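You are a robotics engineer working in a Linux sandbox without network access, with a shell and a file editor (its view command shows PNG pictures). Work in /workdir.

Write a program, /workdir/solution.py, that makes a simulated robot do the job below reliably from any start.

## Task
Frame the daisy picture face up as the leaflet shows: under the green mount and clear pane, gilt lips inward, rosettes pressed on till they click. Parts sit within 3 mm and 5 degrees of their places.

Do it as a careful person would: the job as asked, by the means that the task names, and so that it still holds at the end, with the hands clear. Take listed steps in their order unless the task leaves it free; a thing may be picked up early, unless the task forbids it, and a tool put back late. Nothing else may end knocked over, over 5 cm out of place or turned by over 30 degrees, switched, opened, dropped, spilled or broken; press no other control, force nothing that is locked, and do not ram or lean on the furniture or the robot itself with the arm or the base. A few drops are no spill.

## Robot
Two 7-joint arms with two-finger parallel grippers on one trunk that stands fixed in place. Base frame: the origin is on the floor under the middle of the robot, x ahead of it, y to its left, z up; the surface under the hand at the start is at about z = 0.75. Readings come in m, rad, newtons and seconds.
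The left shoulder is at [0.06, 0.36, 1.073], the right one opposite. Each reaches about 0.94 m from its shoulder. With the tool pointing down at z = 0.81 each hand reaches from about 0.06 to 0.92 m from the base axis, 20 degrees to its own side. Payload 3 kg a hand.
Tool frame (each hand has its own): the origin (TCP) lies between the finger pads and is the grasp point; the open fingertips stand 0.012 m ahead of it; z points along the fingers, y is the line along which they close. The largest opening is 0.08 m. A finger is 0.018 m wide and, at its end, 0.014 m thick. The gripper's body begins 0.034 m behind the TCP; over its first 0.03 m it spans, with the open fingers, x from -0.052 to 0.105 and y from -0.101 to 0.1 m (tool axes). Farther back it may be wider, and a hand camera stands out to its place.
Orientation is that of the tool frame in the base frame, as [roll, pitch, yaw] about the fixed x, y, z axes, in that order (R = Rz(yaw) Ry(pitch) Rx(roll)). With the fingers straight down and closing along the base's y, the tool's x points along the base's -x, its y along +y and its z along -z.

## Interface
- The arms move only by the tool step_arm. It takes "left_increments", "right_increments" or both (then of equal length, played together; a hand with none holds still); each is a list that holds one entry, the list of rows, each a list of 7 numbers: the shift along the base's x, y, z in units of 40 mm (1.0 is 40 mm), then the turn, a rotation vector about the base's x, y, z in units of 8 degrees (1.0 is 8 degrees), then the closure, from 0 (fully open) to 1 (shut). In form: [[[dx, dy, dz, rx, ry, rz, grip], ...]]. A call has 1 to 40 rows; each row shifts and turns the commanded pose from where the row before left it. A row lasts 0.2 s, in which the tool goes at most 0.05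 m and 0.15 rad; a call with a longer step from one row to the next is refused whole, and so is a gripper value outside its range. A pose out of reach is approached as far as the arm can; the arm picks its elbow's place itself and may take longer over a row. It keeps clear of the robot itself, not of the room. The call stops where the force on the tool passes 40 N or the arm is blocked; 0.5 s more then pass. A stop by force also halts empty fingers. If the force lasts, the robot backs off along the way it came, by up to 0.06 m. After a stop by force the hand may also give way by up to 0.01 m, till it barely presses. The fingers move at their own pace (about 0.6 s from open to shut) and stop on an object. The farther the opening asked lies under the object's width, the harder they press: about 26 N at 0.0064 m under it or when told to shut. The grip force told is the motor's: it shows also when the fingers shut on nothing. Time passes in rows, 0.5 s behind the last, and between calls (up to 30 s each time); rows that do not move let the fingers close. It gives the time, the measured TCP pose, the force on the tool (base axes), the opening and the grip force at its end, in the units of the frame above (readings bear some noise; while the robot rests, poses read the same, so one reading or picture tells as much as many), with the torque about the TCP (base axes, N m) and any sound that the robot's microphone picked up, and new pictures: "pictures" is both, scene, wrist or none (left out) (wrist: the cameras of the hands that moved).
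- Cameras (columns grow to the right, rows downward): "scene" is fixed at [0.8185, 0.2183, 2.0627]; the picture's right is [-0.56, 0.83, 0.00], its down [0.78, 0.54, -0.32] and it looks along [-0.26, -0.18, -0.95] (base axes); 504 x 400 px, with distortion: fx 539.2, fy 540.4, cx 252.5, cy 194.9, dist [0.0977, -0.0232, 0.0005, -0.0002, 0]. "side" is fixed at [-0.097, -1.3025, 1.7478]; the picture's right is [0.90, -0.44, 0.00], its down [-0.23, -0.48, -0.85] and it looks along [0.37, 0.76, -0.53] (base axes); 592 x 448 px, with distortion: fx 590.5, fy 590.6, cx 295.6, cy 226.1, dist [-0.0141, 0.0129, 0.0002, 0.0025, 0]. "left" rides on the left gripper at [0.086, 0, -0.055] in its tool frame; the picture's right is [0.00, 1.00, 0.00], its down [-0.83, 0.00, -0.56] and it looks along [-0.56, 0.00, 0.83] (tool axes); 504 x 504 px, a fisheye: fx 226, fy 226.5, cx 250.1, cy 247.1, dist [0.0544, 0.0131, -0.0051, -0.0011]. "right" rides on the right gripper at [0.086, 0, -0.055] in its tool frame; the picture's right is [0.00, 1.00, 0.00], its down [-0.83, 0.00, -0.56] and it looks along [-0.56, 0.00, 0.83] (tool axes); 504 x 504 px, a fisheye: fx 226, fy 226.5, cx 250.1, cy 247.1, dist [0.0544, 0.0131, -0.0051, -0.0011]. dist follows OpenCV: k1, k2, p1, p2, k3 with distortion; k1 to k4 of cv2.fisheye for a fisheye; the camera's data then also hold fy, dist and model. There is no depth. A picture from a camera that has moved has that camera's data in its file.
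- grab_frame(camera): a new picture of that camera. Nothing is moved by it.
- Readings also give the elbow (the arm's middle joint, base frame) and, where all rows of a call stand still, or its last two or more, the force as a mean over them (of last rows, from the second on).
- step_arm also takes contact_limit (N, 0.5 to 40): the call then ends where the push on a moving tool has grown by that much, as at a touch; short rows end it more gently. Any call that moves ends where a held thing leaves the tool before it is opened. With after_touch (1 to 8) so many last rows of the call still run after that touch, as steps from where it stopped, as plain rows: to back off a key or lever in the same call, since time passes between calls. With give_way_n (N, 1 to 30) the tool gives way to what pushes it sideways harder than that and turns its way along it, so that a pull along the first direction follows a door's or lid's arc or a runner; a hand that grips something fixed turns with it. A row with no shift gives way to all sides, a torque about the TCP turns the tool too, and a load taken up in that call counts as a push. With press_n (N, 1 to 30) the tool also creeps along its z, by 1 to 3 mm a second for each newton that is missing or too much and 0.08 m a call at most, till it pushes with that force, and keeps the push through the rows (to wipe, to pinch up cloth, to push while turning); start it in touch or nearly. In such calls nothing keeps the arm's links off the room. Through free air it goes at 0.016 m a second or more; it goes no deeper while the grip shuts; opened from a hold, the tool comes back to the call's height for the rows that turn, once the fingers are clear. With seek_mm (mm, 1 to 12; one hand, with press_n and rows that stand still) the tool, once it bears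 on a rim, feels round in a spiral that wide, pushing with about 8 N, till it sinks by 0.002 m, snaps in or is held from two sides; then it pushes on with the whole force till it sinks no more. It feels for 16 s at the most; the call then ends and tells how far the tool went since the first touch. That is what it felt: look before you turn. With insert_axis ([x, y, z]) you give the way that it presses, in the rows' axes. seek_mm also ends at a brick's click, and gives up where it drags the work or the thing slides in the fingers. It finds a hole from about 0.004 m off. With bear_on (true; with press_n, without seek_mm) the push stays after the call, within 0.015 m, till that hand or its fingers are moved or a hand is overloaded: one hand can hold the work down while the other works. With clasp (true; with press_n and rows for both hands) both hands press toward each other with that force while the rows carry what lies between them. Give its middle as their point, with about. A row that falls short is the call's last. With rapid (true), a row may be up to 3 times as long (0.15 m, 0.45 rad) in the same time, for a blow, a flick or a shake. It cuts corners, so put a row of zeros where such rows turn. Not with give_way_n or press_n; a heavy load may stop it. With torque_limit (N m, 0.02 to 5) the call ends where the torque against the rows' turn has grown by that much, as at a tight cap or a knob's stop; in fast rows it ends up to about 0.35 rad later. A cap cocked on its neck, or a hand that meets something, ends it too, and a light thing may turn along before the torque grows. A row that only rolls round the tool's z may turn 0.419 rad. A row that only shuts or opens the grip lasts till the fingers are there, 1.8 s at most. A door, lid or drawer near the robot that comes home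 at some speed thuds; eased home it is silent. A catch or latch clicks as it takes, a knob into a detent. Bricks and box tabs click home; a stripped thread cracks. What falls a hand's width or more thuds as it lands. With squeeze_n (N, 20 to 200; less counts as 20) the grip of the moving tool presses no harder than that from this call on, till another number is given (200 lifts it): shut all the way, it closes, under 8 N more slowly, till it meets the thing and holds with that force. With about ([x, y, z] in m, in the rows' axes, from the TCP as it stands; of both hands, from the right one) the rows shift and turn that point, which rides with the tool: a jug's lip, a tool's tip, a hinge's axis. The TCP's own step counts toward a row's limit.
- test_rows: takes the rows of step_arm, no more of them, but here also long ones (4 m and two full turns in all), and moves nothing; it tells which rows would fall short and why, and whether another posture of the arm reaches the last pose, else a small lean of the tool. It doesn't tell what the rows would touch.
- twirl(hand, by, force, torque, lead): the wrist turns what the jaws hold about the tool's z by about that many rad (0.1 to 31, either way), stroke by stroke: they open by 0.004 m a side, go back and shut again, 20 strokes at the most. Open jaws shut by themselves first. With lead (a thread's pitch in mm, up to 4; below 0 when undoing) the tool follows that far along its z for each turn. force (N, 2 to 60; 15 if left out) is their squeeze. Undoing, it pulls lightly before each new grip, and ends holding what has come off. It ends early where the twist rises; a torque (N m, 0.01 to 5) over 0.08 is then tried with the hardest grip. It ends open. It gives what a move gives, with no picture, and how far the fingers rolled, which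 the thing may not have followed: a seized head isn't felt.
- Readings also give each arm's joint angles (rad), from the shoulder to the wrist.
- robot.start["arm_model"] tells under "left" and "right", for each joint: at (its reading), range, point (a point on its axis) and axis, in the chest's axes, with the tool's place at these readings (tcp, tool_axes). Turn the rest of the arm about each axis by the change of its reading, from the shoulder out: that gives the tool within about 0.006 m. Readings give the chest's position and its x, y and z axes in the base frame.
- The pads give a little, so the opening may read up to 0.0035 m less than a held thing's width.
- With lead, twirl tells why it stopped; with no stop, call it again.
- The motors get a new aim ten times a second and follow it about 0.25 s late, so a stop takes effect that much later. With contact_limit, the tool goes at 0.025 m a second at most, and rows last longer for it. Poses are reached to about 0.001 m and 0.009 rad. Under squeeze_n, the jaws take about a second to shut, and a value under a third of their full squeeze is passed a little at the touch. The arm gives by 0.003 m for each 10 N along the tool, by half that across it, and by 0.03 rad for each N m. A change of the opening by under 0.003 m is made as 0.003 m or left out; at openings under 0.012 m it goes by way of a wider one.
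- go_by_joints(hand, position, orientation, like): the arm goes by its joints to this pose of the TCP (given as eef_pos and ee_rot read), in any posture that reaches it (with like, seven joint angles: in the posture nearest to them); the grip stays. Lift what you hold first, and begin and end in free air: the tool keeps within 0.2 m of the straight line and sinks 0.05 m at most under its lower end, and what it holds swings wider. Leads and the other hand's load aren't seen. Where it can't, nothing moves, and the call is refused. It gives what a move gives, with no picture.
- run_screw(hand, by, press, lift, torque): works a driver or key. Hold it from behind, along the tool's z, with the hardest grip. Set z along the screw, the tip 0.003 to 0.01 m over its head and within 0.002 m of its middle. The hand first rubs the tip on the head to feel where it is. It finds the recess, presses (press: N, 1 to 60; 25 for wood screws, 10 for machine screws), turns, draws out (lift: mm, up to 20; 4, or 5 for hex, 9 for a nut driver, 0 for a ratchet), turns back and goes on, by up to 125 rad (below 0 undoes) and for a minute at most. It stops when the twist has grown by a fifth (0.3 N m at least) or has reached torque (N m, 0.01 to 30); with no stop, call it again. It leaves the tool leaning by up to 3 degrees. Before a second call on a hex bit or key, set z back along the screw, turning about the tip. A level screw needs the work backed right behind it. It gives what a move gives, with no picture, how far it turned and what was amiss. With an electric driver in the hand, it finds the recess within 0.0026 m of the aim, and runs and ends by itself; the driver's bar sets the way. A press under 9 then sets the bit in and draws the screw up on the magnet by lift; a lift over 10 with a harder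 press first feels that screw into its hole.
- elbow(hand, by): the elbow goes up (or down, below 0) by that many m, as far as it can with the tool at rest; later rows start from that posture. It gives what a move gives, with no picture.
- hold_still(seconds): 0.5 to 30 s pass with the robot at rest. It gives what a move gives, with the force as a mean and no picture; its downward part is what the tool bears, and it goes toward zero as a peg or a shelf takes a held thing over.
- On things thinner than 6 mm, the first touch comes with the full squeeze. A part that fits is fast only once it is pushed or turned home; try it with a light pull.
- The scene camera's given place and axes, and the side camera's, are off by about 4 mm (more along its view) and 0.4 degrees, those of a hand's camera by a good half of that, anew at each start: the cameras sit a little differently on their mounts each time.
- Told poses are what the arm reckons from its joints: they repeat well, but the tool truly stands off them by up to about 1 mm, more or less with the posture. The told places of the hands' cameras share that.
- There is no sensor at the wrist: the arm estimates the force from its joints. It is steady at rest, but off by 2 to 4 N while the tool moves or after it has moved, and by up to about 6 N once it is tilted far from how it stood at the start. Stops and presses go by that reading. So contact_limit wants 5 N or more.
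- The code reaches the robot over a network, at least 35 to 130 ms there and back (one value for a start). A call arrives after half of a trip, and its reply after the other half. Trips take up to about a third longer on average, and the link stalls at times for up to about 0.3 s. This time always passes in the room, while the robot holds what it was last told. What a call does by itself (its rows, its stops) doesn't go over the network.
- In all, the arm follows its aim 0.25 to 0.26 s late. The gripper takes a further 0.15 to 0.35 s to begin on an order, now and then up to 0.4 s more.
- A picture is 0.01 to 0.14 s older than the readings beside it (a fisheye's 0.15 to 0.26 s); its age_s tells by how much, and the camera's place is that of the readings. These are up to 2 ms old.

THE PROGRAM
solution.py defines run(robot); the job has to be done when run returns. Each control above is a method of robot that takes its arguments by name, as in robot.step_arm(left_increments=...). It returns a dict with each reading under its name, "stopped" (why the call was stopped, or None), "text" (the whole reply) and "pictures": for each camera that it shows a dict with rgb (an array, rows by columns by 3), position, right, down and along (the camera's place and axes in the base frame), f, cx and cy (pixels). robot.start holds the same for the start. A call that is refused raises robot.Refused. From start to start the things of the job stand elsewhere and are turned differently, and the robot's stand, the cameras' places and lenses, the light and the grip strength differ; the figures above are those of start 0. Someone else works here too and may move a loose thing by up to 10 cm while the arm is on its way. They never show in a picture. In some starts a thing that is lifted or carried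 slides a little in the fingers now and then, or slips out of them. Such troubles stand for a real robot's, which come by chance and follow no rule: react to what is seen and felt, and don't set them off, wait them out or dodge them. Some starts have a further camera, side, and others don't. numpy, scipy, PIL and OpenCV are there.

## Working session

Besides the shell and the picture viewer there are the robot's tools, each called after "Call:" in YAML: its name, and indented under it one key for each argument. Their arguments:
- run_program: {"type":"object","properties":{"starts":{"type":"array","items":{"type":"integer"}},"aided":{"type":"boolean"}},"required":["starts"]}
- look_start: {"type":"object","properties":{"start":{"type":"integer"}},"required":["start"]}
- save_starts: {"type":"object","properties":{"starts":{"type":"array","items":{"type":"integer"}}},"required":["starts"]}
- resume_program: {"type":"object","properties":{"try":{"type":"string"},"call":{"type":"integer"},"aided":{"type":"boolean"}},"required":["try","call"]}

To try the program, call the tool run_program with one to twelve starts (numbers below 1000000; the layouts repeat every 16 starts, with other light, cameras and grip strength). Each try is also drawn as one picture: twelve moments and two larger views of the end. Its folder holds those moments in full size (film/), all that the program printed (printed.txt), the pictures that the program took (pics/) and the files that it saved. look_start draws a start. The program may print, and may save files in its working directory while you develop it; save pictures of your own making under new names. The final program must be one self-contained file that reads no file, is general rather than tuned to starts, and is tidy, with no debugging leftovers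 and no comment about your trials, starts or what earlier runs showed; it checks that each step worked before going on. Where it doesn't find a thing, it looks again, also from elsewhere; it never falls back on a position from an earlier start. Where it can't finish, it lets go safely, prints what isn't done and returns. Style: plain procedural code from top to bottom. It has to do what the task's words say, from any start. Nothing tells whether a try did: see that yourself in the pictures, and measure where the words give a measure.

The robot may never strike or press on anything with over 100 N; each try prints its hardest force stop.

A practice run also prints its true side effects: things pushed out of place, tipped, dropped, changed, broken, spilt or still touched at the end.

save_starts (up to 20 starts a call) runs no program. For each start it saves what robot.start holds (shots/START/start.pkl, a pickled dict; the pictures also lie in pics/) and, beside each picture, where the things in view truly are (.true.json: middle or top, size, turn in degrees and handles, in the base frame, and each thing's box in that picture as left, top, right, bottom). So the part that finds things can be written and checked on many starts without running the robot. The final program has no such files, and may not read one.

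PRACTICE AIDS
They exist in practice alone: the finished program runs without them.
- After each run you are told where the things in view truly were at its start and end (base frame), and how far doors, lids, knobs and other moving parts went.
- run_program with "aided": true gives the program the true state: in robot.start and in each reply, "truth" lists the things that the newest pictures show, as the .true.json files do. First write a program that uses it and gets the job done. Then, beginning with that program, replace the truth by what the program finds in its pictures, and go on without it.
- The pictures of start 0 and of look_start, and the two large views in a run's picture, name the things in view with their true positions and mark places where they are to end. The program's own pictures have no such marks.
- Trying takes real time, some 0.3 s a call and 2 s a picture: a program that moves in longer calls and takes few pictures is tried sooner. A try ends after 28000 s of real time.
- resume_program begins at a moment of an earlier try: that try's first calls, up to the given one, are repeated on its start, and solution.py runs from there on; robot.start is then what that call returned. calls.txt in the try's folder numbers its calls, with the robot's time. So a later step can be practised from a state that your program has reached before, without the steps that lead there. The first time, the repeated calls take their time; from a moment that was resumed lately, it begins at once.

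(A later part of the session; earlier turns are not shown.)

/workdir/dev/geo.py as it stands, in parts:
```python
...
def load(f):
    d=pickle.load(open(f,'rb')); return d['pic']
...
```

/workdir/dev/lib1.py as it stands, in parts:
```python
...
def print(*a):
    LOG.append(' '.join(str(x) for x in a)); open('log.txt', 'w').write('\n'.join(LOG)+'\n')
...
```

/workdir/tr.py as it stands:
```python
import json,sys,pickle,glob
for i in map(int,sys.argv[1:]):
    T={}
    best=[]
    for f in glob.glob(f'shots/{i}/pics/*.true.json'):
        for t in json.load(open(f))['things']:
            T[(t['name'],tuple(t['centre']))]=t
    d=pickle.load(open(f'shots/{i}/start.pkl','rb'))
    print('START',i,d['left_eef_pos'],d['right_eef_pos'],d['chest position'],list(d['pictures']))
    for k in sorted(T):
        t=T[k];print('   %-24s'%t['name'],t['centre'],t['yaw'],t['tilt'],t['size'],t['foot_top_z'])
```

```bash
cd /workdir; ls; ls dev runs; for s in 2 6 9; do echo == $s; cat runs/009_start$s/log.txt | cut -c1-260 | head -60; done
```

```text
dev
pics
runs
shots
solution.py
start0
tr.py
dev:
e1.py
e2.py
e3.py
e4.py
e5.py
e6.py
e7.py
e8.py
geo.py
lib0.py
lib1.py
mont.py
t1.py

runs:
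002_start0
003_start0
004_start0
005_start0
006_start0
007_start0
008_start1
008_start2
008_start3
008_start4
008_start5
008_start6
009_start2
009_start6
009_start9
== 2
0.36 every row is in reach
0.34 every row is in reach
0.32 every row is in reach
0.3 right hand would fall short: row 1, 2 (row 1: the arm would meet the robot's body; short by 0.034 m and 0.0 rad; another posture of the arm reaches the last pose)
0.28 right hand would fall short: row 1, 2 (row 1: joint 2, 4 at its end (1 is at the shoulder); short by 0.037 m and 0.0 rad; another posture of the arm reaches the last pose)
   grip daisy t 9.1 [-0.4  1.3 71.4] yaw 90 tilt 91 op 0.0021 23.9
   over daisy t 23.3 [-0.7  0.7 72. ] yaw 90 tilt 42 op 0.0021 23.9
   TRUTH [('finished dai', [0.625, 0.069, 0.769], -90.0, 0, [0.768, 0.77]), ('daisy card s', [0.74, -0.607, 0.759], -93.0, 0, [0.75, 0.768])]
   TEXT ["stopped in row 21 (left hand): the force on the tool changed by as much as was asked; the commanded pose now lies on the row's line, as far along as the tool got"]
l [0.625 0.143 0.781] [0. 0. 0.] err [ 0.  -0.7  1.8] [0.21 0.11 0.09] F [1.9, 0.1, 0.6] op 0.0 18.6
   TRUTH [('finished dai', [0.625, 0.069, 0.769], -90.0, 0, [0.768, 0.77]), ('daisy card s', [0.74, -0.607, 0.759], -93.0, 0, [0.75, 0.768])]
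   grip mount t 57.2 [-0. -4. 72.] yaw 90 tilt 87 op 0.0021 23.9
   over mount t 70.5 [ 0.1  0.  71.3] yaw 89 tilt 42 op 0.0021 23.8
   TRUTH [('window mount', [0.625, 0.069, 0.771], -90.0, 0, [0.77, 0.772])]
l [0.625 0.143 0.783] [0. 0. 0.] err [0.6 0.4 1.5] [-0.21  0.12 -0.38] F [0.9, -0.6, 2.1] op 0.0 16.5
   TRUTH [('window mount', [0.625, 0.069, 0.771], -90.0, 0, [0.77, 0.772])]
   grip pane t 102.8 [ 0.3  0.9 70.3] yaw 90 tilt 91 op 0.0021 24.2
   TEXT ['stopped in row 9 (left hand): the held thing left the tool; the commanded pose is now the measured one']
   over pane t 116.0 [ 3.2 75.5 66.4] yaw 97 tilt 175 op 0.0 18.9
   TRUTH [('acrylic pane', [0.626, 0.131, 0.781], 93.0, 175, [0.772, 0.79])]
   TEXT ["stopped in row 15 (left hand): the force on the tool changed by as much as was asked; the commanded pose now lies on the row's line, as far along as the tool got"]
l [0.625 0.143 0.785] [0. 0. 0.] err [ 0.3 -0.5 11.5] [-0.03  0.23  0.32] F [1.4, -0.3, 2.1] op 0.0 16.7
   TRUTH [('acrylic pane', [0.626, 0.131, 0.781], 93.0, 175, [0.772, 0.79])]
[0.6253, 0.1399, 0.7962] [1.8, 0.7, 3.7]
   TRUTH [('acrylic pane', [0.626, 0.128, 0.781], 93.0, 175, [0.772, 0.79])]
[0.6272, 0.1388, 0.7959] [0.4, 0.2, 3.1]
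   TRUTH [('acrylic pane', [0.628, 0.128, 0.781], 93.0, 175, [0.772, 0.79])]
[0.623, 0.1384, 0.7957] [4.1, -0.2, 4.3]
   TRUTH [('acrylic pane', [0.624, 0.127, 0.781], 93.0, 175, [0.772, 0.79])]
[0.6242, 0.138, 0.7959] [0.4, -1.1, 3.5]
   TRUTH [('acrylic pane', [0.625, 0.127, 0.781], 93.0, 175, [0.772, 0.789])]
   grip long frame rail t 158.7 [-0.3  0.6  5.1] yaw 0 tilt 0 op 0.0216 23.7
   back long frame rail t 164.6 [-0.5  0.5  5.7] yaw 0 tilt 0 op 0.0216 24.1
   grip long frame rail t 174.4 [-0.4  0.9  5.5] yaw 0 tilt 0 op 0.0216 24.1
   back long frame rail t 180.3 [-0.5  0.5  5.6] yaw 0 tilt 0 op 0.0216 24.1
   grip short frame rail t 192.9 [0.1 0.9 7.2] yaw 0 tilt 0 op 0.0216 24.6
   back short frame rail t 199.2 [0.7 0.7 7. ] yaw 0 tilt 0 op 0.0216 23.5
   grip short frame rail t 208.8 [-0.2  1.   7. ] yaw 0 tilt 0 op 0.0216 23.7
   back short frame rail t 215.1 [-0.7  0.3  8.6] yaw 0 tilt 0 op 0.0213 23.6
   grip short frame rail t 228.7 [-0.6  0.7  6.1] yaw 0 tilt 0 op 0.0216 23.7
   back short frame rail t 235.8 [-0.6  0.1  6.3] yaw 0 tilt 0 op 0.0216 24.6
   grip short frame rail t 245.4 [-0.6  0.6  5.6] yaw 0 tilt 0 op 0.0216 24.3
   back short frame rail t 252.4 [-0.6  0.9  6. ] yaw 0 tilt 1 op 0.0216 23.1
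   grip corner rosette t 268.1 [0.7 0.2 6.2] yaw 76 tilt 0 op 0.0281 24.0
   back corner rosette t 273.1 [ 1.3 -0.2  6.3] yaw 76 tilt 0 op 0.0281 23.8
   grip corner rosette t 282.8 [0.9 0.2 7.3] yaw 76 tilt 0 op 0.0278 24.0
   back corner rosette t 287.8 [0.9 0.4 7.3] yaw 76 tilt 0 op 0.0278 24.0
   grip corner rosette t 300.5 [0.2 0.  7.7] yaw 47 tilt 0 op 0.0286 23.9
   back corner rosette t 305.5 [-0.3 -0.1  7. ] yaw 47 tilt 0 op 0.0286 24.1
   grip corner rosette t 315.2 [0.4 0.1 6.5] yaw 47 tilt 1 op 0.0286 23.7
   back corner rosette t 320.3 [ 0.5 -0.   7.3] yaw 62 tilt 1 op 0.0276 23.8
   grip corner rosette t 334.1 [-0.3  1.   8.6] yaw 127 tilt 0 op 0.0283 24.5
   back corner rosette t 339.5 [-0.   0.5  8.1] yaw 127 tilt 0 op 0.0283 24.1
   grip corner rosette t 349.2 [-0.3  0.9  6.6] yaw 127 tilt 1 op 0.0283 24.5
   back corner rosette t 354.6 [-1.7  0.4  6.8] yaw 127 tilt 1 op 0.0283 24.0
== 6
0.36 every row is in reach
0.34 every row is in reach
0.32 every row is in reach
0.3 right hand would fall short: row 1, 2 (row 1: the arm would meet the robot's body; short by 0.034 m and 0.0 rad; another posture of the arm reaches the last pose)
0.28 right hand would fall short: row 1, 2 (row 1: joint 2, 4 at its end (1 is at the shoulder); short by 0.037 m and 0.0 rad; another posture of the arm reaches the last pose)
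   grip daisy t 9.6 [-0.3  1.1 71.6] yaw 90 tilt 91 op 0.0019 24.5
   over daisy t 22.8 [-0.8 -0.2 71.9] yaw 90 tilt 42 op 0.0019 24.8
   TRUTH [('finished dai', [0.525, 0.069, 0.769], -90.0, 0, [0.768, 0.77]), ('daisy card s', [0.64, -0.607, 0.759], -93.0, 0, [0.75, 0.768])]
   TEXT ["stopped in row 21 (left hand): the force on the tool changed by as much as was asked; the commanded pose now lies on the row's line, as far along as the tool got"]
l [0.525 0.143 0.781] [0. 0. 0.] err [ 0.  -0.4  1.8] [-0.26  0.17 -0.09] F [-1.0, 0.5, 1.6] op 0.0 19.8
   TRUTH [('finished dai', [0.525, 0.069, 0.769], -90.0, 0, [0.768, 0.77]), ('daisy card s', [0.64, -0.607, 0.759], -93.0, 0, [0.75, 0.768])]
   grip mount t 56.2 [ 0.2 -3.1 71. ] yaw 90 tilt 87 op 0.0019 24.9
   over mount t 71.5 [ 0.4  0.4 71.8] yaw 90 tilt 42 op 0.0019 25.3
   TRUTH [('window mount', [0.524, 0.069, 0.771], -90.0, 0, [0.77, 0.772])]
   TEXT ["stopped in row 21 (left hand): the force on the tool changed by as much as was asked; the commanded pose now lies on the row's line, as far along as the tool got"]
l [0.525 0.143 0.783] [0. 0. 0.] err [ 0.9 -0.3  1.7] [ 0.03  0.11 -0.09] F [0.5, -0.4, 0.8] op 0.0 19.3
   TRUTH [('window mount', [0.525, 0.069, 0.771], -90.0, 0, [0.77, 0.772])]
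   grip pane t 106.1 [ 0.8  1.4 71.5] yaw 90 tilt 91 op 0.0019 25.3
   over pane t 120.8 [ 0.4  0.3 70.7] yaw 90 tilt 42 op 0.0019 25.7
   TRUTH [('acrylic pane', [0.524, 0.069, 0.773], -90.0, 0, [0.772, 0.774])]
l [0.525 0.143 0.785] [0. 0. 0.] err [ 0.1 -0.9  1.5] [-0.03 -0.    0.09] F [0.7, -0.2, 3.2] op 0.0 17.2
   TRUTH [('acrylic pane', [0.524, 0.069, 0.773], -90.0, 0, [0.772, 0.774])]
   grip long frame rail t 160.4 [0.3 0.3 5.9] yaw 0 tilt 0 op 0.0214 25.3
   back long frame rail t 166.5 [0.2 0.6 6.1] yaw 0 tilt 1 op 0.0214 24.6
   grip long frame rail t 175.7 [-0.2 -0.5  6.4] yaw 0 tilt 0 op 0.0214 24.8
   back long frame rail t 181.9 [ 0.4 -0.1  7.3] yaw 0 tilt 0 op 0.0214 24.6
   grip short frame rail t 195.2 [ 0.8 -0.1  7.4] yaw 0 tilt 0 op 0.0217 25.3
   back short frame rail t 201.7 [ 1.1 -0.4  7.3] yaw 0 tilt 0 op 0.0217 25.1
   grip short frame rail t 212.0 [ 0.  -0.2  6.7] yaw 0 tilt 0 op 0.0217 25.1
   back short frame rail t 218.4 [0.4 0.3 6.6] yaw 0 tilt 0 op 0.0217 25.3
   grip short frame rail t 231.8 [0.6 0.1 6.1] yaw 0 tilt 0 op 0.0217 25.3
   TEXT ['stopped in row 3 (right hand): the held thing left the tool; the commanded pose is now the measured one']
   back short frame rail t 234.5 [53.9 23.8 42.5] yaw 0 tilt 0 op 0.0 19.8
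   TRUTH [('short frame ', [0.471, -0.165, 0.769], -90.0, 0, [0.762, 0.776]), ('short frame ', [0.423, -0.151, 0.769], -90.0, 0, [0.762, 0.776])]
   grip corner rosette t 245.1 [-0.5 -0.2  6.8] yaw 116 tilt 0 op 0.0273 25.1
   back corner rosette t 250.4 [-0.2  0.4  7.2] yaw 113 tilt 0 op 0.027 24.9
   grip corner rosette t 260.7 [-1.3  0.1  6.8] yaw 112 tilt 0 op 0.0273 24.6
   back corner rosette t 265.9 [-1.7  0.1  6.9] yaw 112 tilt 0 op 0.027 26.0
   grip corner rosette t 279.5 [ 0.6 -0.1  6.9] yaw 120 tilt 0 op 0.0276 25.2
   back corner rosette t 285.2 [0.7 0.4 7.1] yaw 118 tilt 0 op 0.0276 24.3
   grip corner rosette t 295.6 [ 1.1 -0.3  7.5] yaw 119 tilt 0 op 0.0276 25.2
   back corner rosette t 301.3 [0.5 0.4 7.3] yaw 119 tilt 0 op 0.0276 24.8
== 9
0.36 every row is in reach
0.34 every row is in reach
0.32 every row is in reach
0.3 right hand would fall short: row 1, 2 (row 1: the arm would meet the robot's body; short by 0.034 m and 0.0 rad; another posture of the arm reaches the last pose)
0.28 right hand would fall short: row 1, 2 (row 1: joint 2, 4 at its end (1 is at the shoulder); short by 0.037 m and 0.0 rad; another posture of the arm reaches the last pose)
   grip daisy t 7.2 [ 0.1  0.7 71.3] yaw 90 tilt 91 op 0.002 25.0
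   over daisy t 20.3 [ 0.   0.5 71.7] yaw 90 tilt 42 op 0.002 24.9
   TRUTH [('finished dai', [0.475, -0.081, 0.769], -90.0, 0, [0.768, 0.77]), ('daisy card s', [0.59, -0.757, 0.759], -93.0, 0, [0.75, 0.768])]
   TEXT ["stopped in row 21 (left hand): the force on the tool changed by as much as was asked; the commanded pose now lies on the row's line, as far along as the tool got"]
l [ 0.475 -0.007  0.781] [0. 0. 0.] err [ 0.3 -0.4  1.8] [-0.03  0.17  0.09] F [-1.4, 0.6, 1.9] op 0.0 17.0
   TRUTH [('finished dai', [0.475, -0.081, 0.769], -90.0, 0, [0.768, 0.77]), ('daisy card s', [0.59, -0.757, 0.759], -93.0, 0, [0.75, 0.768])]
   grip mount t 53.2 [ 0.3 -3.5 71.2] yaw 90 tilt 87 op 0.002 24.7
   over mount t 69.6 [ 1.1  0.3 72. ] yaw 90 tilt 42 op 0.002 24.2
   TRUTH [('window mount', [0.475, -0.081, 0.771], -90.0, 0, [0.77, 0.772])]
   TEXT ["stopped in row 21 (left hand): the force on the tool changed by as much as was asked; the commanded pose now lies on the row's line, as far along as the tool got"]
l [ 0.475 -0.007  0.783] [0. 0. 0.] err [0.7 0.2 1.7] [0.09 0.11 0.09] F [-0.8, 1.0, -0.5] op 0.0 19.8
   TRUTH [('window mount', [0.475, -0.081, 0.771], -90.0, 0, [0.77, 0.772])]
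   grip pane t 102.9 [ 0.1  0.6 71.8] yaw 90 tilt 91 op 0.002 25.2
   over pane t 119.0 [ 0.8 -0.2 71.2] yaw 90 tilt 42 op 0.002 24.7
   TRUTH [('acrylic pane', [0.474, -0.081, 0.773], -90.0, 0, [0.772, 0.774])]
l [ 0.475 -0.007  0.785] [0. 0. 0.] err [ 0.3 -0.2  1.6] [-0.09 -0.11 -0.15] F [-0.4, 0.7, 1.0] op 0.0 18.3
   TRUTH [('acrylic pane', [0.474, -0.081, 0.773], -90.0, 0, [0.772, 0.774])]
   grip long frame rail t 158.0 [-0.3 -0.6  6.1] yaw 0 tilt 1 op 0.0216 25.0
   TEXT ['stopped in row 4 (right hand): the held thing left the tool; the commanded pose is now the measured one']
   back long frame rail t 159.5 [-1.  -0.1 41.8] yaw 179 tilt 0 op 0.0 19.7
   TRUTH [('long frame r', [0.6, -0.362, 0.769], 174.0, 0, [0.762, 0.776]), ('long frame r', [0.475, -0.314, 0.769], -91.0, 0, [0.762, 0.776])]
   TEXT ["right hand out of reach, approached as far as the arm can: row 2 (row 2: the arm would meet the robot's body; short by 0.027 m and 0.0 rad)"]
   TEXT ["right hand out of reach, approached as far as the arm can: row 1 (row 1: the arm would meet the robot's body; short by 0.004 m and 0.0 rad)"]
   grip short frame rail t 168.5 [-0.  -0.3 53.5] yaw 0 tilt 0 op 0.0 19.5
   back short frame rail t 176.1 [ 0.7 -0.3 88.8] yaw 0 tilt 0 op 0.0 20.0
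   TEXT ["right hand out of reach, approached as far as the arm can: row 1 (row 1: the arm would meet the robot's body; short by 0.004 m and 0.0 rad)"]
   grip short frame rail t 185.7 [-0.  -0.1 53.2] yaw 0 tilt 0 op 0.0 19.4
   back short frame rail t 193.3 [ 0.1 -0.7 88.8] yaw 0 tilt 0 op 0.0 19.5
   grip short frame rail t 208.7 [ 0.7 -0.2  6.4] yaw 0 tilt 0 op 0.0216 25.5
   back short frame rail t 214.8 [0.5 0.3 7. ] yaw 0 tilt 0 op 0.0216 24.9
   grip short frame rail t 225.8 [ 0.5 -0.2  5.6] yaw 0 tilt 0 op 0.0216 24.7
   back short frame rail t 233.0 [ 1.2 -0.4  6. ] yaw 0 tilt 0 op 0.0216 25.2
   grip corner rosette t 248.6 [0.4 0.9 6.7] yaw 63 tilt 0 op 0.0274 24.8
   back corner rosette t 253.8 [0.7 0.8 7.2] yaw 63 tilt 0 op 0.0274 25.6
   grip corner rosette t 263.9 [0.4 0.2 7.2] yaw 63 tilt 0 op 0.0274 25.1
   back corner rosette t 269.1 [0.7 0.2 6.9] yaw 63 tilt 0 op 0.0274 25.3
   grip corner rosette t 282.6 [0.8 0.2 7.5] yaw 78 tilt 0 op 0.0279 25.2
   back corner rosette t 287.3 [0.8 0.7 8.2] yaw 77 tilt 0 op 0.0279 24.9
   grip corner rosette t 297.4 [0.1 0.6 7.6] yaw 77 tilt 0 op 0.0279 25.8
   back corner rosette t 302.1 [-0.2 -0.1  7.7] yaw 77 tilt 0 op 0.0279 25.2
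   grip corner rosette t 315.6 [0.5 0.1 6.9] yaw 116 tilt 0 op 0.0274 24.9
   back corner rosette t 321.6 [0.5 0.2 7.7] yaw 116 tilt 0 op 0.0274 25.6
   grip corner rosette t 331.8 [-0.2  0.2  6.8] yaw 116 tilt 0 op 0.0274 25.2
   back corner rosette t 337.9 [-0.5  0.1  7.4] yaw 116 tilt 0 op 0.0274 25.3
```

```bash
cd /workdir; cat dev/lib1.py; cat dev/geo.py; cat dev/e8.py
```

```text
import numpy as np, cv2, pickle, json, builtins
LOG = []
def print(*a):
    LOG.append(' '.join(str(x) for x in a)); open('log.txt', 'w').write('\n'.join(LOG)+'\n')
from scipy.spatial.transform import Rotation as Rot

S = {}
SH = {'left': np.array([0.06, 0.36]), 'right': np.array([0.06, -0.36])}
DOWN = np.diag([-1., 1, -1])
CAM = np.array([0.086, 0, -0.055])
A = np.array
def rot(a): return Rot.from_euler('ZYX', a, degrees=True).as_matrix() @ DOWN
def pose(h):
    r = S['r']
    return np.array(r[h+'_eef_pos']), Rot.from_euler('xyz', r[h+'_ee_rot']).as_matrix()
def sync(h):
    p, R = pose(h)
    a = Rot.from_matrix(R @ DOWN).as_euler('ZYX', degrees=True)
    az = np.degrees(np.arctan2(*(p[:2]-SH[h])[::-1])); q7 = np.degrees(S['r'][h+'_joint angles'][6])
    g = az + (q7 if h == 'left' else -q7)
    a[0] += 360*round((g-a[0])/360)
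    S['cmd'][h] = (p, a)
def begin(robot):
    S['robot'] = robot; S['r'] = robot.start; S['cmd'] = {}
    S['grip'] = {h: (0.0 if robot.start[h+'_opening'] > 0.078 else 1.0 if robot.start[h+'_grasp_force'] > 5 else 1-robot.start[h+'_opening']/0.08) for h in ('left', 'right')}
    for h in SH: sync(h)
def rows_for(h, way, step, turn):
    p0, a0 = S['cmd'][h]; rows = []; g = S['grip'][h]
    for w in way:
        p, a = A(w[0], float), A(w[1], float); g1 = w[2] if len(w) > 2 else g
        n = int(max(1, np.ceil(np.linalg.norm(p-p0)/step-1e-6), np.ceil(np.linalg.norm(a-a0)/turn-1e-6)))
        for i in range(n):
            dR = rot(a0+(a-a0)*(i+1)/n) @ rot(a0+(a-a0)*i/n).T
            rows.append([*((p-p0)/n/0.04), *(Rot.from_matrix(dR).as_rotvec(degrees=True)/8), g+(g1-g)*(i+1)/n])
        p0, a0, g = p, a, g1
    return [[float(x) for x in q] for q in rows], (p0, a0), g
def path(h, way, step=0.04, turn=7.5, quiet=False, **kw):
    rows, end, g = rows_for(h, way, step, turn)
    S['cmd'][h] = end; S['grip'][h] = g
    for i in range(0, len(rows), 40):
        r = S['robot'].step_arm(**{h+'_increments': [rows[i:i+40]]}, **kw)
        S['r'] = r
        extra = [l for l in r['text'].split('\n') if not any(l.startswith(k) for k in ('clock', 'stops so', 'left_', 'right_', 'chest', 'left joints', 'right joints'))]
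        if extra: print('   TEXT', extra)
        if r['stopped']: break
    p1, R1 = pose(h)
    if not quiet:
        print(h[0], np.round(end[0], 4), np.round(end[1], 1), 'err', np.round((p1-end[0])*1000, 1), np.round(Rot.from_matrix(R1@rot(end[1]).T).as_rotvec(degrees=True), 2), 'F', r[h+'_contact_force'], 'op', r[h+'_opening'], r[h+'_grasp_force'])
    if r['stopped'] or 'press_n' in kw: sync(h)
    return r
def move(h, p=None, a=None, **kw):
    p0, a0 = S['cmd'][h]
    return path(h, [(p0 if p is None else p, a0 if a is None else a)], **kw)
def shift(h, d, **kw): return move(h, S['cmd'][h][0]+d, **kw)
def opening(h, w, **kw):
    S['grip'][h] = float(np.clip(1-w/0.08, 0, 1)); return move(h, **kw)
def snap(cam, name):
    r = S['robot'].grab_frame(camera=cam)
    p = r['pictures'][cam]
    d = dict(pic=p, reading={k: v for k, v in S['r'].items() if k not in ('pictures',)}, truth=r.get('truth'))
    pickle.dump(d, open(f'{name}.pkl', 'wb'))
    return r
def tr(r, name):
    print('   TRUTH', [(t['name'][:12], t['centre'], t['yaw'], t['tilt'], t['foot_top_z']) for t in r.get('truth') or [] if name in t['name']])
def settle(h, p, a, n=3, tol=0.0003):
    p = A(p, float); a = A(a, float)
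    for i in range(n):
        p1, R1 = pose(h)
        dp = p-p1; w = Rot.from_matrix(rot(a) @ R1.T).as_rotvec(degrees=True)
        if np.abs(dp).max() < tol and np.abs(w).max() < 0.12: break
        k = int(max(1, np.ceil(np.linalg.norm(dp)/0.01), np.ceil(np.linalg.norm(w)/4)))
        S['r'] = S['robot'].step_arm(**{h+'_increments': [[[*map(float, dp/0.04/k), *map(float, w/8/k), S['grip'][h]]]*k]})
        p1, R1 = pose(h)
        0 and print('   settle', np.round(dp*1000, 1), np.round(w, 2), '->', np.round((p1-p)*1000, 1), np.round(Rot.from_matrix(R1@rot(a).T).as_rotvec(degrees=True), 2))
    S['cmd'][h] = (p, a)
import numpy as np, cv2, pickle
from scipy.spatial.transform import Rotation as Rot
def load(f):
    d=pickle.load(open(f,'rb')); return d['pic']
def axes(c): return np.array([c['right'],c['down'],c['along']],float)
def project(c,P):
    q=(np.asarray(P,float)-c['position'])@axes(c).T
    k=c['dist']
    if c['model']=='fisheye':
        r=np.hypot(q[...,0],q[...,1])+1e-12; t=np.arctan2(r,q[...,2]); t2=t*t
        s=t*(1+t2*(k[0]+t2*(k[1]+t2*(k[2]+t2*k[3]))))/r
        x,y=q[...,0]*s,q[...,1]*s
    else:
        a,b=q[...,0]/q[...,2],q[...,1]/q[...,2]; r2=a*a+b*b; s=1+r2*(k[0]+r2*(k[1]+r2*k[4]))
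        x=a*s+2*k[2]*a*b+k[3]*(r2+2*a*a); y=b*s+k[2]*(r2+2*b*b)+2*k[3]*a*b
    return np.stack([c['f']*x+c['cx'],c['fy']*y+c['cy']],-1)
def ray(c,uv):
    uv=np.asarray(uv,float); x=(uv[...,0]-c['cx'])/c['f']; y=(uv[...,1]-c['cy'])/c['fy']; k=c['dist']
    rd=np.hypot(x,y)+1e-12; t=rd.copy()
    for _ in range(20):
        t2=t*t; t=rd/(1+t2*(k[0]+t2*(k[1]+t2*(k[2]+t2*k[3]))))
    return np.stack([np.sin(t)*x/rd,np.sin(t)*y/rd,np.cos(t)],-1)@axes(c)
def onz(c,uv,z):
    d=ray(c,uv); return c['position']+d*((z-c['position'][2])/d[...,2])[...,None]
def plane(c,o,u,v,w,h,res):
    """picture of the plane through o (centre); u right, v down"""
    a=(np.arange(int(round(w/res)))+.5)*res-w/2; b=(np.arange(int(round(h/res)))+.5)*res-h/2
    P=np.asarray(o)+a[None,:,None]*np.asarray(u,float)+b[:,None,None]*np.asarray(v,float)
    m=project(c,P).astype(np.float32)
    return cv2.remap(np.ascontiguousarray(c['rgb'][:,:,::-1]),m[...,0],m[...,1],cv2.INTER_CUBIC)
def grid(im,w,h,res,st=0.01,lab=True):
    im=im.copy()
    for k in range(-60,61):
        x=int(round((k*st+w/2)/res)); y=int(round((k*st+h/2)/res))
        col=(0,255,255) if k==0 else (255,255,0)
        ov=im.copy(); cv2.line(ov,(x,0),(x,im.shape[0]),col,1); cv2.line(ov,(0,y),(im.shape[1],y),col,1)
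        im=cv2.addWeighted(ov,0.25,im,0.75,0)
    return im
def top(c,x,y,z,w,h,res): return plane(c,[x,y,z],[0,-1,0],[-1,0,0],w,h,res)
def things():
    r = S['robot'].test_rows(left_increments=[[[0]*7]])
    return r['truth']
def look(h):
    r = S['robot'].grab_frame(camera='scene'); return r['truth']
def inhand(h, name, tag):
    p, R = pose(h)
    T = [t for t in S['robot'].grab_frame(camera=h)['truth'] if name in t['name']]
    if not T: print('  ', tag, name, 'not seen'); return
    t = min(T, key=lambda t: np.linalg.norm(A(t['centre'])-p))
    print('  ', tag, name, 't', S['r']['clock'], np.round(R.T @ (A(t['centre'])-p)*1000, 1), 'yaw', round((t['yaw']-S['cmd'][h][1][0])%180), 'tilt', t['tilt'], 'op', S['r'][h+'_opening'], S['r'][h+'_grasp_force'])
def lay(B, ytop, k, name, dx=0):
    h = 'left'
    L = 0.168; inset = 0.012; s = L - inset
    opening(h, 0.03, quiet=True)
    g = A([B[0]-0.01, ytop, 0.935-inset])
    path(h, [(g+[0, 0, 0.06], [0, 0, 0])], quiet=True); settle(h, g+[0, 0, 0.06], [0, 0, 0], 1); move(h, g, step=0.02, quiet=True)
    opening(h, 0, quiet=True)
    inhand(h, name, 'grip')
    shift(h, [0, 0, 0.05], step=0.01, quiet=True)
    al = 42.
    for i in range(2):
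        shift(h, [-0.1, -0.1, 0.03], quiet=True); shift(h, [0.1, 0.1, -0.03], quiet=True)
    floor = 0.768 + 0.002*k
    def tcp(x, y, z, al, yaw=0):
        a = [yaw, 0, -(90-al)]
        return A([B[0]+0.064+x, B[1]+y, z]) - rot(a) @ A([-0.064, 0, s]), a
    path(h, [tcp(0, 0.07, 0.83, 90), tcp(0, -0.06, 0.80, al)], step=0.03, turn=5, quiet=True)
    path(h, [tcp(-0.004, -0.072, floor+0.0035, al, -4)], step=0.01, quiet=True)
    settle(h, *tcp(-0.004, -0.072, floor+0.0035, al, -4), 1)
    inhand(h, name, 'over')
    path(h, [tcp(-0.004, -0.0825, floor+0.0035, al, -4), tcp(0.002, -0.0825, floor+0.0035, al, -4), tcp(0.002, -0.0825, floor+0.0035, al, 0),
             tcp(0, -0.0835, floor+0.003, al, 0), tcp(0, -0.085, floor+0.0015, al, 0)], step=0.002, turn=1, quiet=True)
    opening(h, 0.012, quiet=True)
    piv = A([B[0], B[1]-0.0845, floor])
    def at(al, th, w, zc):
        e = piv + L*A([0, np.cos(np.radians(al)), np.sin(np.radians(al))])
        a = [0, 0, -th]
        return e - rot(a) @ A([0, w/2, zc]) + [dx*min(1, (42-al)/20), 0, 0], a, 1-w/0.08
    path(h, [at(39, 46, 0.024, -0.004)]+[at(al_, 46-(39-al_)*0.3, min(0.08, 0.024+(39-al_)*0.004), -0.004+(39-al_)*0.0003) for al_ in np.arange(37, 5, -2.)], step=0.02, quiet=True)
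    shift(h, [0, 0.012, 0], step=0.001, quiet=True)
    shift(h, [0, -0.01, 0.06], quiet=True)
    move(h, [B[0], B[1]+0.12, 1.0], [0, 0, 0], quiet=True)
    tr(S['robot'].grab_frame(camera=h), name)


def drag(B, k, name):
    h = 'left'
    opening(h, 0, quiet=True)
    top = 0.768+0.002*(k+1)
    move(h, [B[0], B[1]+0.073, top+0.012+0.02], [0, 0, 0], quiet=True)
    move(h, [B[0], B[1]+0.073, top+0.012-0.001], step=0.001, contact_limit=5)
    tr(S['robot'].grab_frame(camera=h), name)
    if pose(h)[0][2] > top+0.012+0.003:
        for d in ([0, -0.003, 0], [0.003, -0.0005, 0], [-0.006, -0.001, 0], [0.003, 0, 0]):
            r = shift(h, d, step=0.001, press_n=4, quiet=True)
            print(r['left_eef_pos'], r['left_contact_force'])
            tr(S['robot'].grab_frame(camera=h), name)
    shift(h, [0, 0, 0.03], step=0.01, quiet=True)
    move(h, [B[0], B[1]+0.08, 1.0], [0, 0, 0], quiet=True)

def carry(B, t, T):
    name = t['name']; c = A(t['centre']); rail = 'rail' in name
    h = 'right'
    if c[0]-B[0] > 0.1 or t['tilt'] > 5 or c[1] > B[1]+0.03 or c[2] < 0.765: return
    ty = (t['yaw']+60) % 180 - 60 if rail else 0
    for u in T:
        if u is t or not any(k in u['name'] for k in ('rail', 'rosette', 'back')): continue
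        for sg in (-1, 1):
            f = c + rot([ty, 0, 0]) @ A([0, sg*(0.024 if rail else 0.028), 0]) - u['centre']
            q = np.abs(Rot.from_euler('z', -u['yaw'], degrees=True).apply(f)[:2]) - A(u['size'][:2])/2 - (0.009 if 'back' in u['name'] else 0)
            if q.max() < 0.012: return
    opening(h, 0.032 if rail else 0.04, quiet=True)
    z = 0.762+0.002+0.012
    move(h, [*c[:2], 0.86], [ty, 0, 0], quiet=True)
    for rep in range(2):
        T = [u for u in S['robot'].grab_frame(camera=h)['truth'] if name in u['name']]
        u = min(T, key=lambda u: np.linalg.norm(A(u['centre'])-c))
        move(h, [*c[:2], z+0.02], [ty, 0, 0], quiet=True); settle(h, [*c[:2], z+0.02], [ty, 0, 0], 1)
        T = [u for u in S['robot'].grab_frame(camera=h)['truth'] if name in u['name']]
        v = min(T, key=lambda u: np.linalg.norm(A(u['centre'])-c))
        if np.linalg.norm(A(v['centre'])-c) > 0.003:
            print('MOVED', S['r']['clock'], c, u['centre'], v['centre']); break
        move(h, [*c[:2], z], step=0.004, quiet=True, contact_limit=8)
        opening(h, 0, quiet=True)
        inhand(h, name, 'grip')
        for p, st in (([*c[:2], z+0.035], 0.01), ([B[0], B[1], z+0.035], 0.03), ([*c[:2], z+0.035], 0.03)):
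            r = move(h, p, step=st, quiet=True)
            if r['stopped']: break
        inhand(h, name, 'back')
        if r['stopped']:
            tr(S['robot'].grab_frame(camera='scene'), name); break
        move(h, [*c[:2], z+0.01], step=0.01, quiet=True)
        move(h, [*c[:2], z], step=0.0015, quiet=True, contact_limit=5)
        opening(h, 0.032 if rail else 0.04, quiet=True)
        shift(h, [0, 0, 0.03], quiet=True)
    shift(h, [0, 0, 0.06], quiet=True)

def run(robot):
    begin(robot)
    T = robot.start['truth']
    B = A([t for t in T if t['name'] == 'frame back'][0]['centre']); B[2] = 0.768
    move('right', [0.45, -0.42, 1.0], [0, 0, 0], quiet=True)
    for x in (0.36, 0.34, 0.32, 0.30, 0.28):
        rows = rows_for('right', [([x, -0.36, 0.9], [0, 0, 0]), ([x, -0.36, 0.776], [0, 0, 0])], 1, 45)[0]
        print(x, robot.test_rows(right_increments=[rows])['text'])
    for k, (y, name, dx) in enumerate([(0.197, 'daisy', 0.003), (0.258, 'mount', -0.003), (0.297, 'pane', 0.004)]):
        lay(B, B[1]+y, k, name, dx); drag(B, k, name)
    move('left', [0.45, 0.42, 1.05], [0, 0, 0], quiet=True)
    for t in T:
        if 'rail' in t['name'] or 'rosette' in t['name']: carry(B, t, T)
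```

```bash
cd /workdir; ls runs/009_start2 runs/009_start2/film; grep -n "left the tool" -B8 -A3 runs/009_start2/calls.txt | cut -c1-200; cat runs/009_start2/calls.txt | cut -c1-160| sed -n 50,75p; python tr.py 2 | cut -c1-200
```

```text
runs/009_start2:
calls.txt
film
film.png
log.txt
pics
printed.txt
solution.py

runs/009_start2/film:
00_0s.png
01_28s.png
02_47s.png
03_70s.png
04_89s.png
05_112s.png
06_138s.png
07_172s.png
08_202s.png
09_254s.png
10_298s.png
11_361s.png
50 74.8 s step_arm
51 75.8 s step_arm
52 79.7 s step_arm
53 82.7 s step_arm
54 83.7 s step_arm
55 85.4 s step_arm
56 85.5 s grab_frame
57 87.3 s step_arm
58 89.1 s step_arm
59 93.9 s step_arm
60 94.0 s grab_frame
61 95.2 s step_arm
62 96.7 s step_arm
63 97.9 s step_arm
64 99.7 s step_arm
65 100.5 s step_arm
66 101.7 s step_arm
67 102.8 s step_arm
68 102.9 s grab_frame
69 104.5 s step_arm
70 105.9 s step_arm
71 107.4 s step_arm
72 108.8 s step_arm
73 110.2 s step_arm
74 112.4 s step_arm
75 115.2 s step_arm
START 2 [0.4649, 0.2535, 1.0561] [0.6195, -0.1693, 1.1124] [0.0, -0.0, 1.0728] ['scene', 'right', 'left', 'side']
   acrylic pane             [0.615, 0.369, 0.851] 90.0 91 [0.168, 0.128, 0.002] [0.767, 0.935]
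   corner rosette           [0.464, 0.048, 0.768] 47.0 0 [0.03, 0.03, 0.012] [0.762, 0.774]
   corner rosette           [0.495, -0.019, 0.768] -104.0 0 [0.03, 0.03, 0.012] [0.762, 0.774]
   corner rosette           [0.496, 0.241, 0.768] 113.0 0 [0.03, 0.03, 0.012] [0.762, 0.774]
   corner rosette           [0.676, -0.108, 0.768] 127.0 0 [0.03, 0.03, 0.012] [0.762, 0.774]
   finished daisy picture   [0.615, 0.269, 0.851] 90.0 91 [0.168, 0.128, 0.002] [0.767, 0.935]
   frame back               [0.625, 0.07, 0.775] -90.0 0 [0.2, 0.16, 0.026] [0.762, 0.788]
   framing drawing board    [0.715, 0.07, 0.773] -90.0 0 [0.66, 0.52, 0.046] [0.75, 0.795]
   leaflet                  [0.872, 0.07, 0.895] -90.0 0 [0.42, 0.193, 0.265] [0.762, 1.028]
   long frame rail          [0.625, -0.165, 0.769] -90.0 0 [0.155, 0.022, 0.014] [0.762, 0.776]
   long frame rail          [0.758, -0.207, 0.769] 10.0 0 [0.155, 0.022, 0.014] [0.762, 0.776]
   short frame rail         [0.499, -0.224, 0.769] -69.0 0 [0.115, 0.022, 0.014] [0.762, 0.776]
   short frame rail         [0.57, -0.165, 0.769] -90.0 0 [0.115, 0.022, 0.014] [0.762, 0.776]
   window mount             [0.615, 0.324, 0.851] -90.0 87 [0.168, 0.128, 0.002] [0.767, 0.935]
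```

View /workdir/start0/pics/000_scene.png

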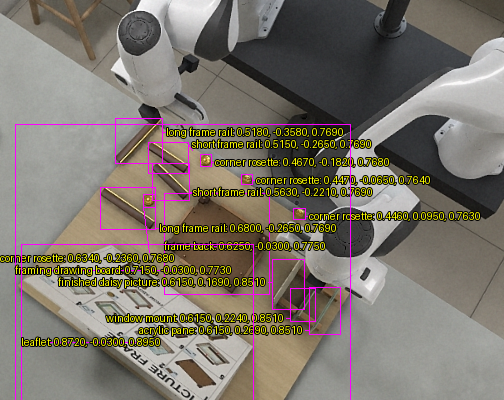

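```bash
cd /workdir; cat runs/009_start2/printed.txt | cut -c1-300 | tail -20; ls runs/00[2-7]_start0/*.pkl | tr '\n' ' '; cat dev/mont.py; cat dev/e6.py | sed -n 1,200p | grep -n "def " ; python - <<'E'
import pickle
d=pickle.load(open('shots/0/start.pkl','rb'))
print(d.keys()); print({k:(v if k!='rgb' else v.shape) for k,v in d['pictures']['left'].items()})
E
```

```text
runs/002_start0/back0.pkl runs/002_start0/back1.pkl runs/002_start0/back2.pkl runs/002_start0/back3.pkl runs/002_start0/leaf0.pkl runs/002_start0/leaf1.pkl runs/002_start0/leaf2.pkl runs/002_start0/leaf3.pkl runs/002_start0/leaf4.pkl runs/003_start0/b0.pkl runs/003_start0/b1.pkl runs/003_start0/b2.pkl runs/003_start0/b3.pkl runs/003_start0/b4.pkl runs/003_start0/b5.pkl runs/003_start0/b6.pkl runs/003_start0/b7.pkl runs/003_start0/b8.pkl runs/003_start0/b9.pkl runs/003_start0/r10.pkl runs/003_start0/r11.pkl runs/003_start0/r12.pkl runs/003_start0/r13.pkl runs/003_start0/r14.pkl runs/003_start0/r15.pkl runs/003_start0/s16.pkl runs/003_start0/s17.pkl runs/004_start0/daisy0.pkl runs/004_start0/daisy0l.pkl runs/004_start0/daisy1.pkl runs/004_start0/daisy2.pkl runs/004_start0/daisy3.pkl runs/004_start0/daisy4.pkl runs/004_start0/daisy5.pkl runs/004_start0/daisy5l.pkl runs/004_start0/daisy6.pkl runs/004_start0/daisy7.pkl runs/005_start0/daisy0.pkl runs/005_start0/daisy0l.pkl runs/005_start0/daisy1.pkl runs/005_start0/daisy5.pkl runs/005_start0/daisy5l.pkl runs/005_start0/daisy7.pkl runs/005_start0/mount0.pkl runs/005_start0/mount0l.pkl runs/005_start0/mount1.pkl runs/005_start0/mount5.pkl runs/005_start0/mount5l.pkl runs/005_start0/mount7.pkl runs/005_start0/pane0.pkl runs/005_start0/pane0l.pkl runs/005_start0/pane1.pkl runs/005_start0/pane5.pkl runs/005_start0/pane5l.pkl runs/005_start0/pane7.pkl runs/006_start0/a.pkl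 runs/007_start0/daisy1.pkl runs/007_start0/daisy5.pkl runs/007_start0/daisy7.pkl runs/007_start0/long0.pkl runs/007_start0/long1.pkl runs/007_start0/long2.pkl runs/007_start0/long3.pkl runs/007_start0/long4.pkl runs/007_start0/longu.pkl runs/007_start0/mount1.pkl runs/007_start0/mount5.pkl runs/007_start0/mount7.pkl runs/007_start0/pane1.pkl runs/007_start0/pane5.pkl runs/007_start0/pane7.pkl runs/007_start0/rosette0.pkl runs/007_start0/rosette1.pkl runs/007_start0/rosette2.pkl runs/007_start0/rosette3.pkl runs/007_start0/rosette4.pkl runs/007_start0/rosetteu.pkl import sys,cv2,pickle,numpy as np
# usage: mont.py out scale cols crop files...
out,scale,cols=sys.argv[1],float(sys.argv[2]),int(sys.argv[3])
crop=None if sys.argv[4]=='-' else [int(x) for x in sys.argv[4].split(',')]
ims=[]
for f in sys.argv[5:]:
    im=pickle.load(open(f,'rb'))['pic']['rgb'][:,:,::-1] if f.endswith('pkl') else cv2.imread(f)
    if crop: im=im[crop[1]:crop[3],crop[0]:crop[2]]
    ims.append(cv2.resize(np.ascontiguousarray(im),None,fx=scale,fy=scale,interpolation=cv2.INTER_CUBIC if scale>1 else cv2.INTER_AREA))
H=max(i.shape[0] for i in ims);W=max(i.shape[1] for i in ims)
ims=[cv2.copyMakeBorder(i,0,H-i.shape[0],0,W-i.shape[1],0) for i in ims]
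while len(ims)%cols: ims.append(np.zeros_like(ims[0]))
cv2.imwrite(out,np.vstack([np.hstack(ims[i:i+cols]) for i in range(0,len(ims),cols)]))
1:def lay(B, ytop, k, name):
11:    def tcp(x, y, z, al, yaw=0):
22:    def at(al, th, w, zc):
33:def rail(B, c, yaw, ty, tgt, py, name, look=False):
58:def ros(B, c, ty, tgt, name, look=False):
85:def run(robot):
dict_keys(['stopped', 'text', 'clock', 'left_eef_pos', 'left_ee_rot', 'left_contact_force', 'left_wrist_torque', 'left_opening', 'left_grasp_force', 'left_joint angles', 'left_elbow', 'right_eef_pos', 'right_ee_rot', 'right_contact_force', 'right_wrist_torque', 'right_opening', 'right_grasp_force', 'right_joint angles', 'right_elbow', 'chest position', 'chest axes', 'pictures', 'arm_model'])
{'position': array([0.5102, 0.2183, 1.1136]), 'right': array([5.0e-04, 1.0e+00, 1.4e-03]), 'down': array([ 0.8271, -0.0012,  0.5621]), 'along': array([ 0.5621,  0.0009, -0.8271]), 'f': 226.0, 'cx': 250.1, 'cy': 247.1, 'fy': 226.5, 'dist': array([ 0.0544,  0.0131, -0.0051, -0.0011]), 'model': 'fisheye', 'age_s': 0.181, 'rgb': (504, 504, 3)}
```

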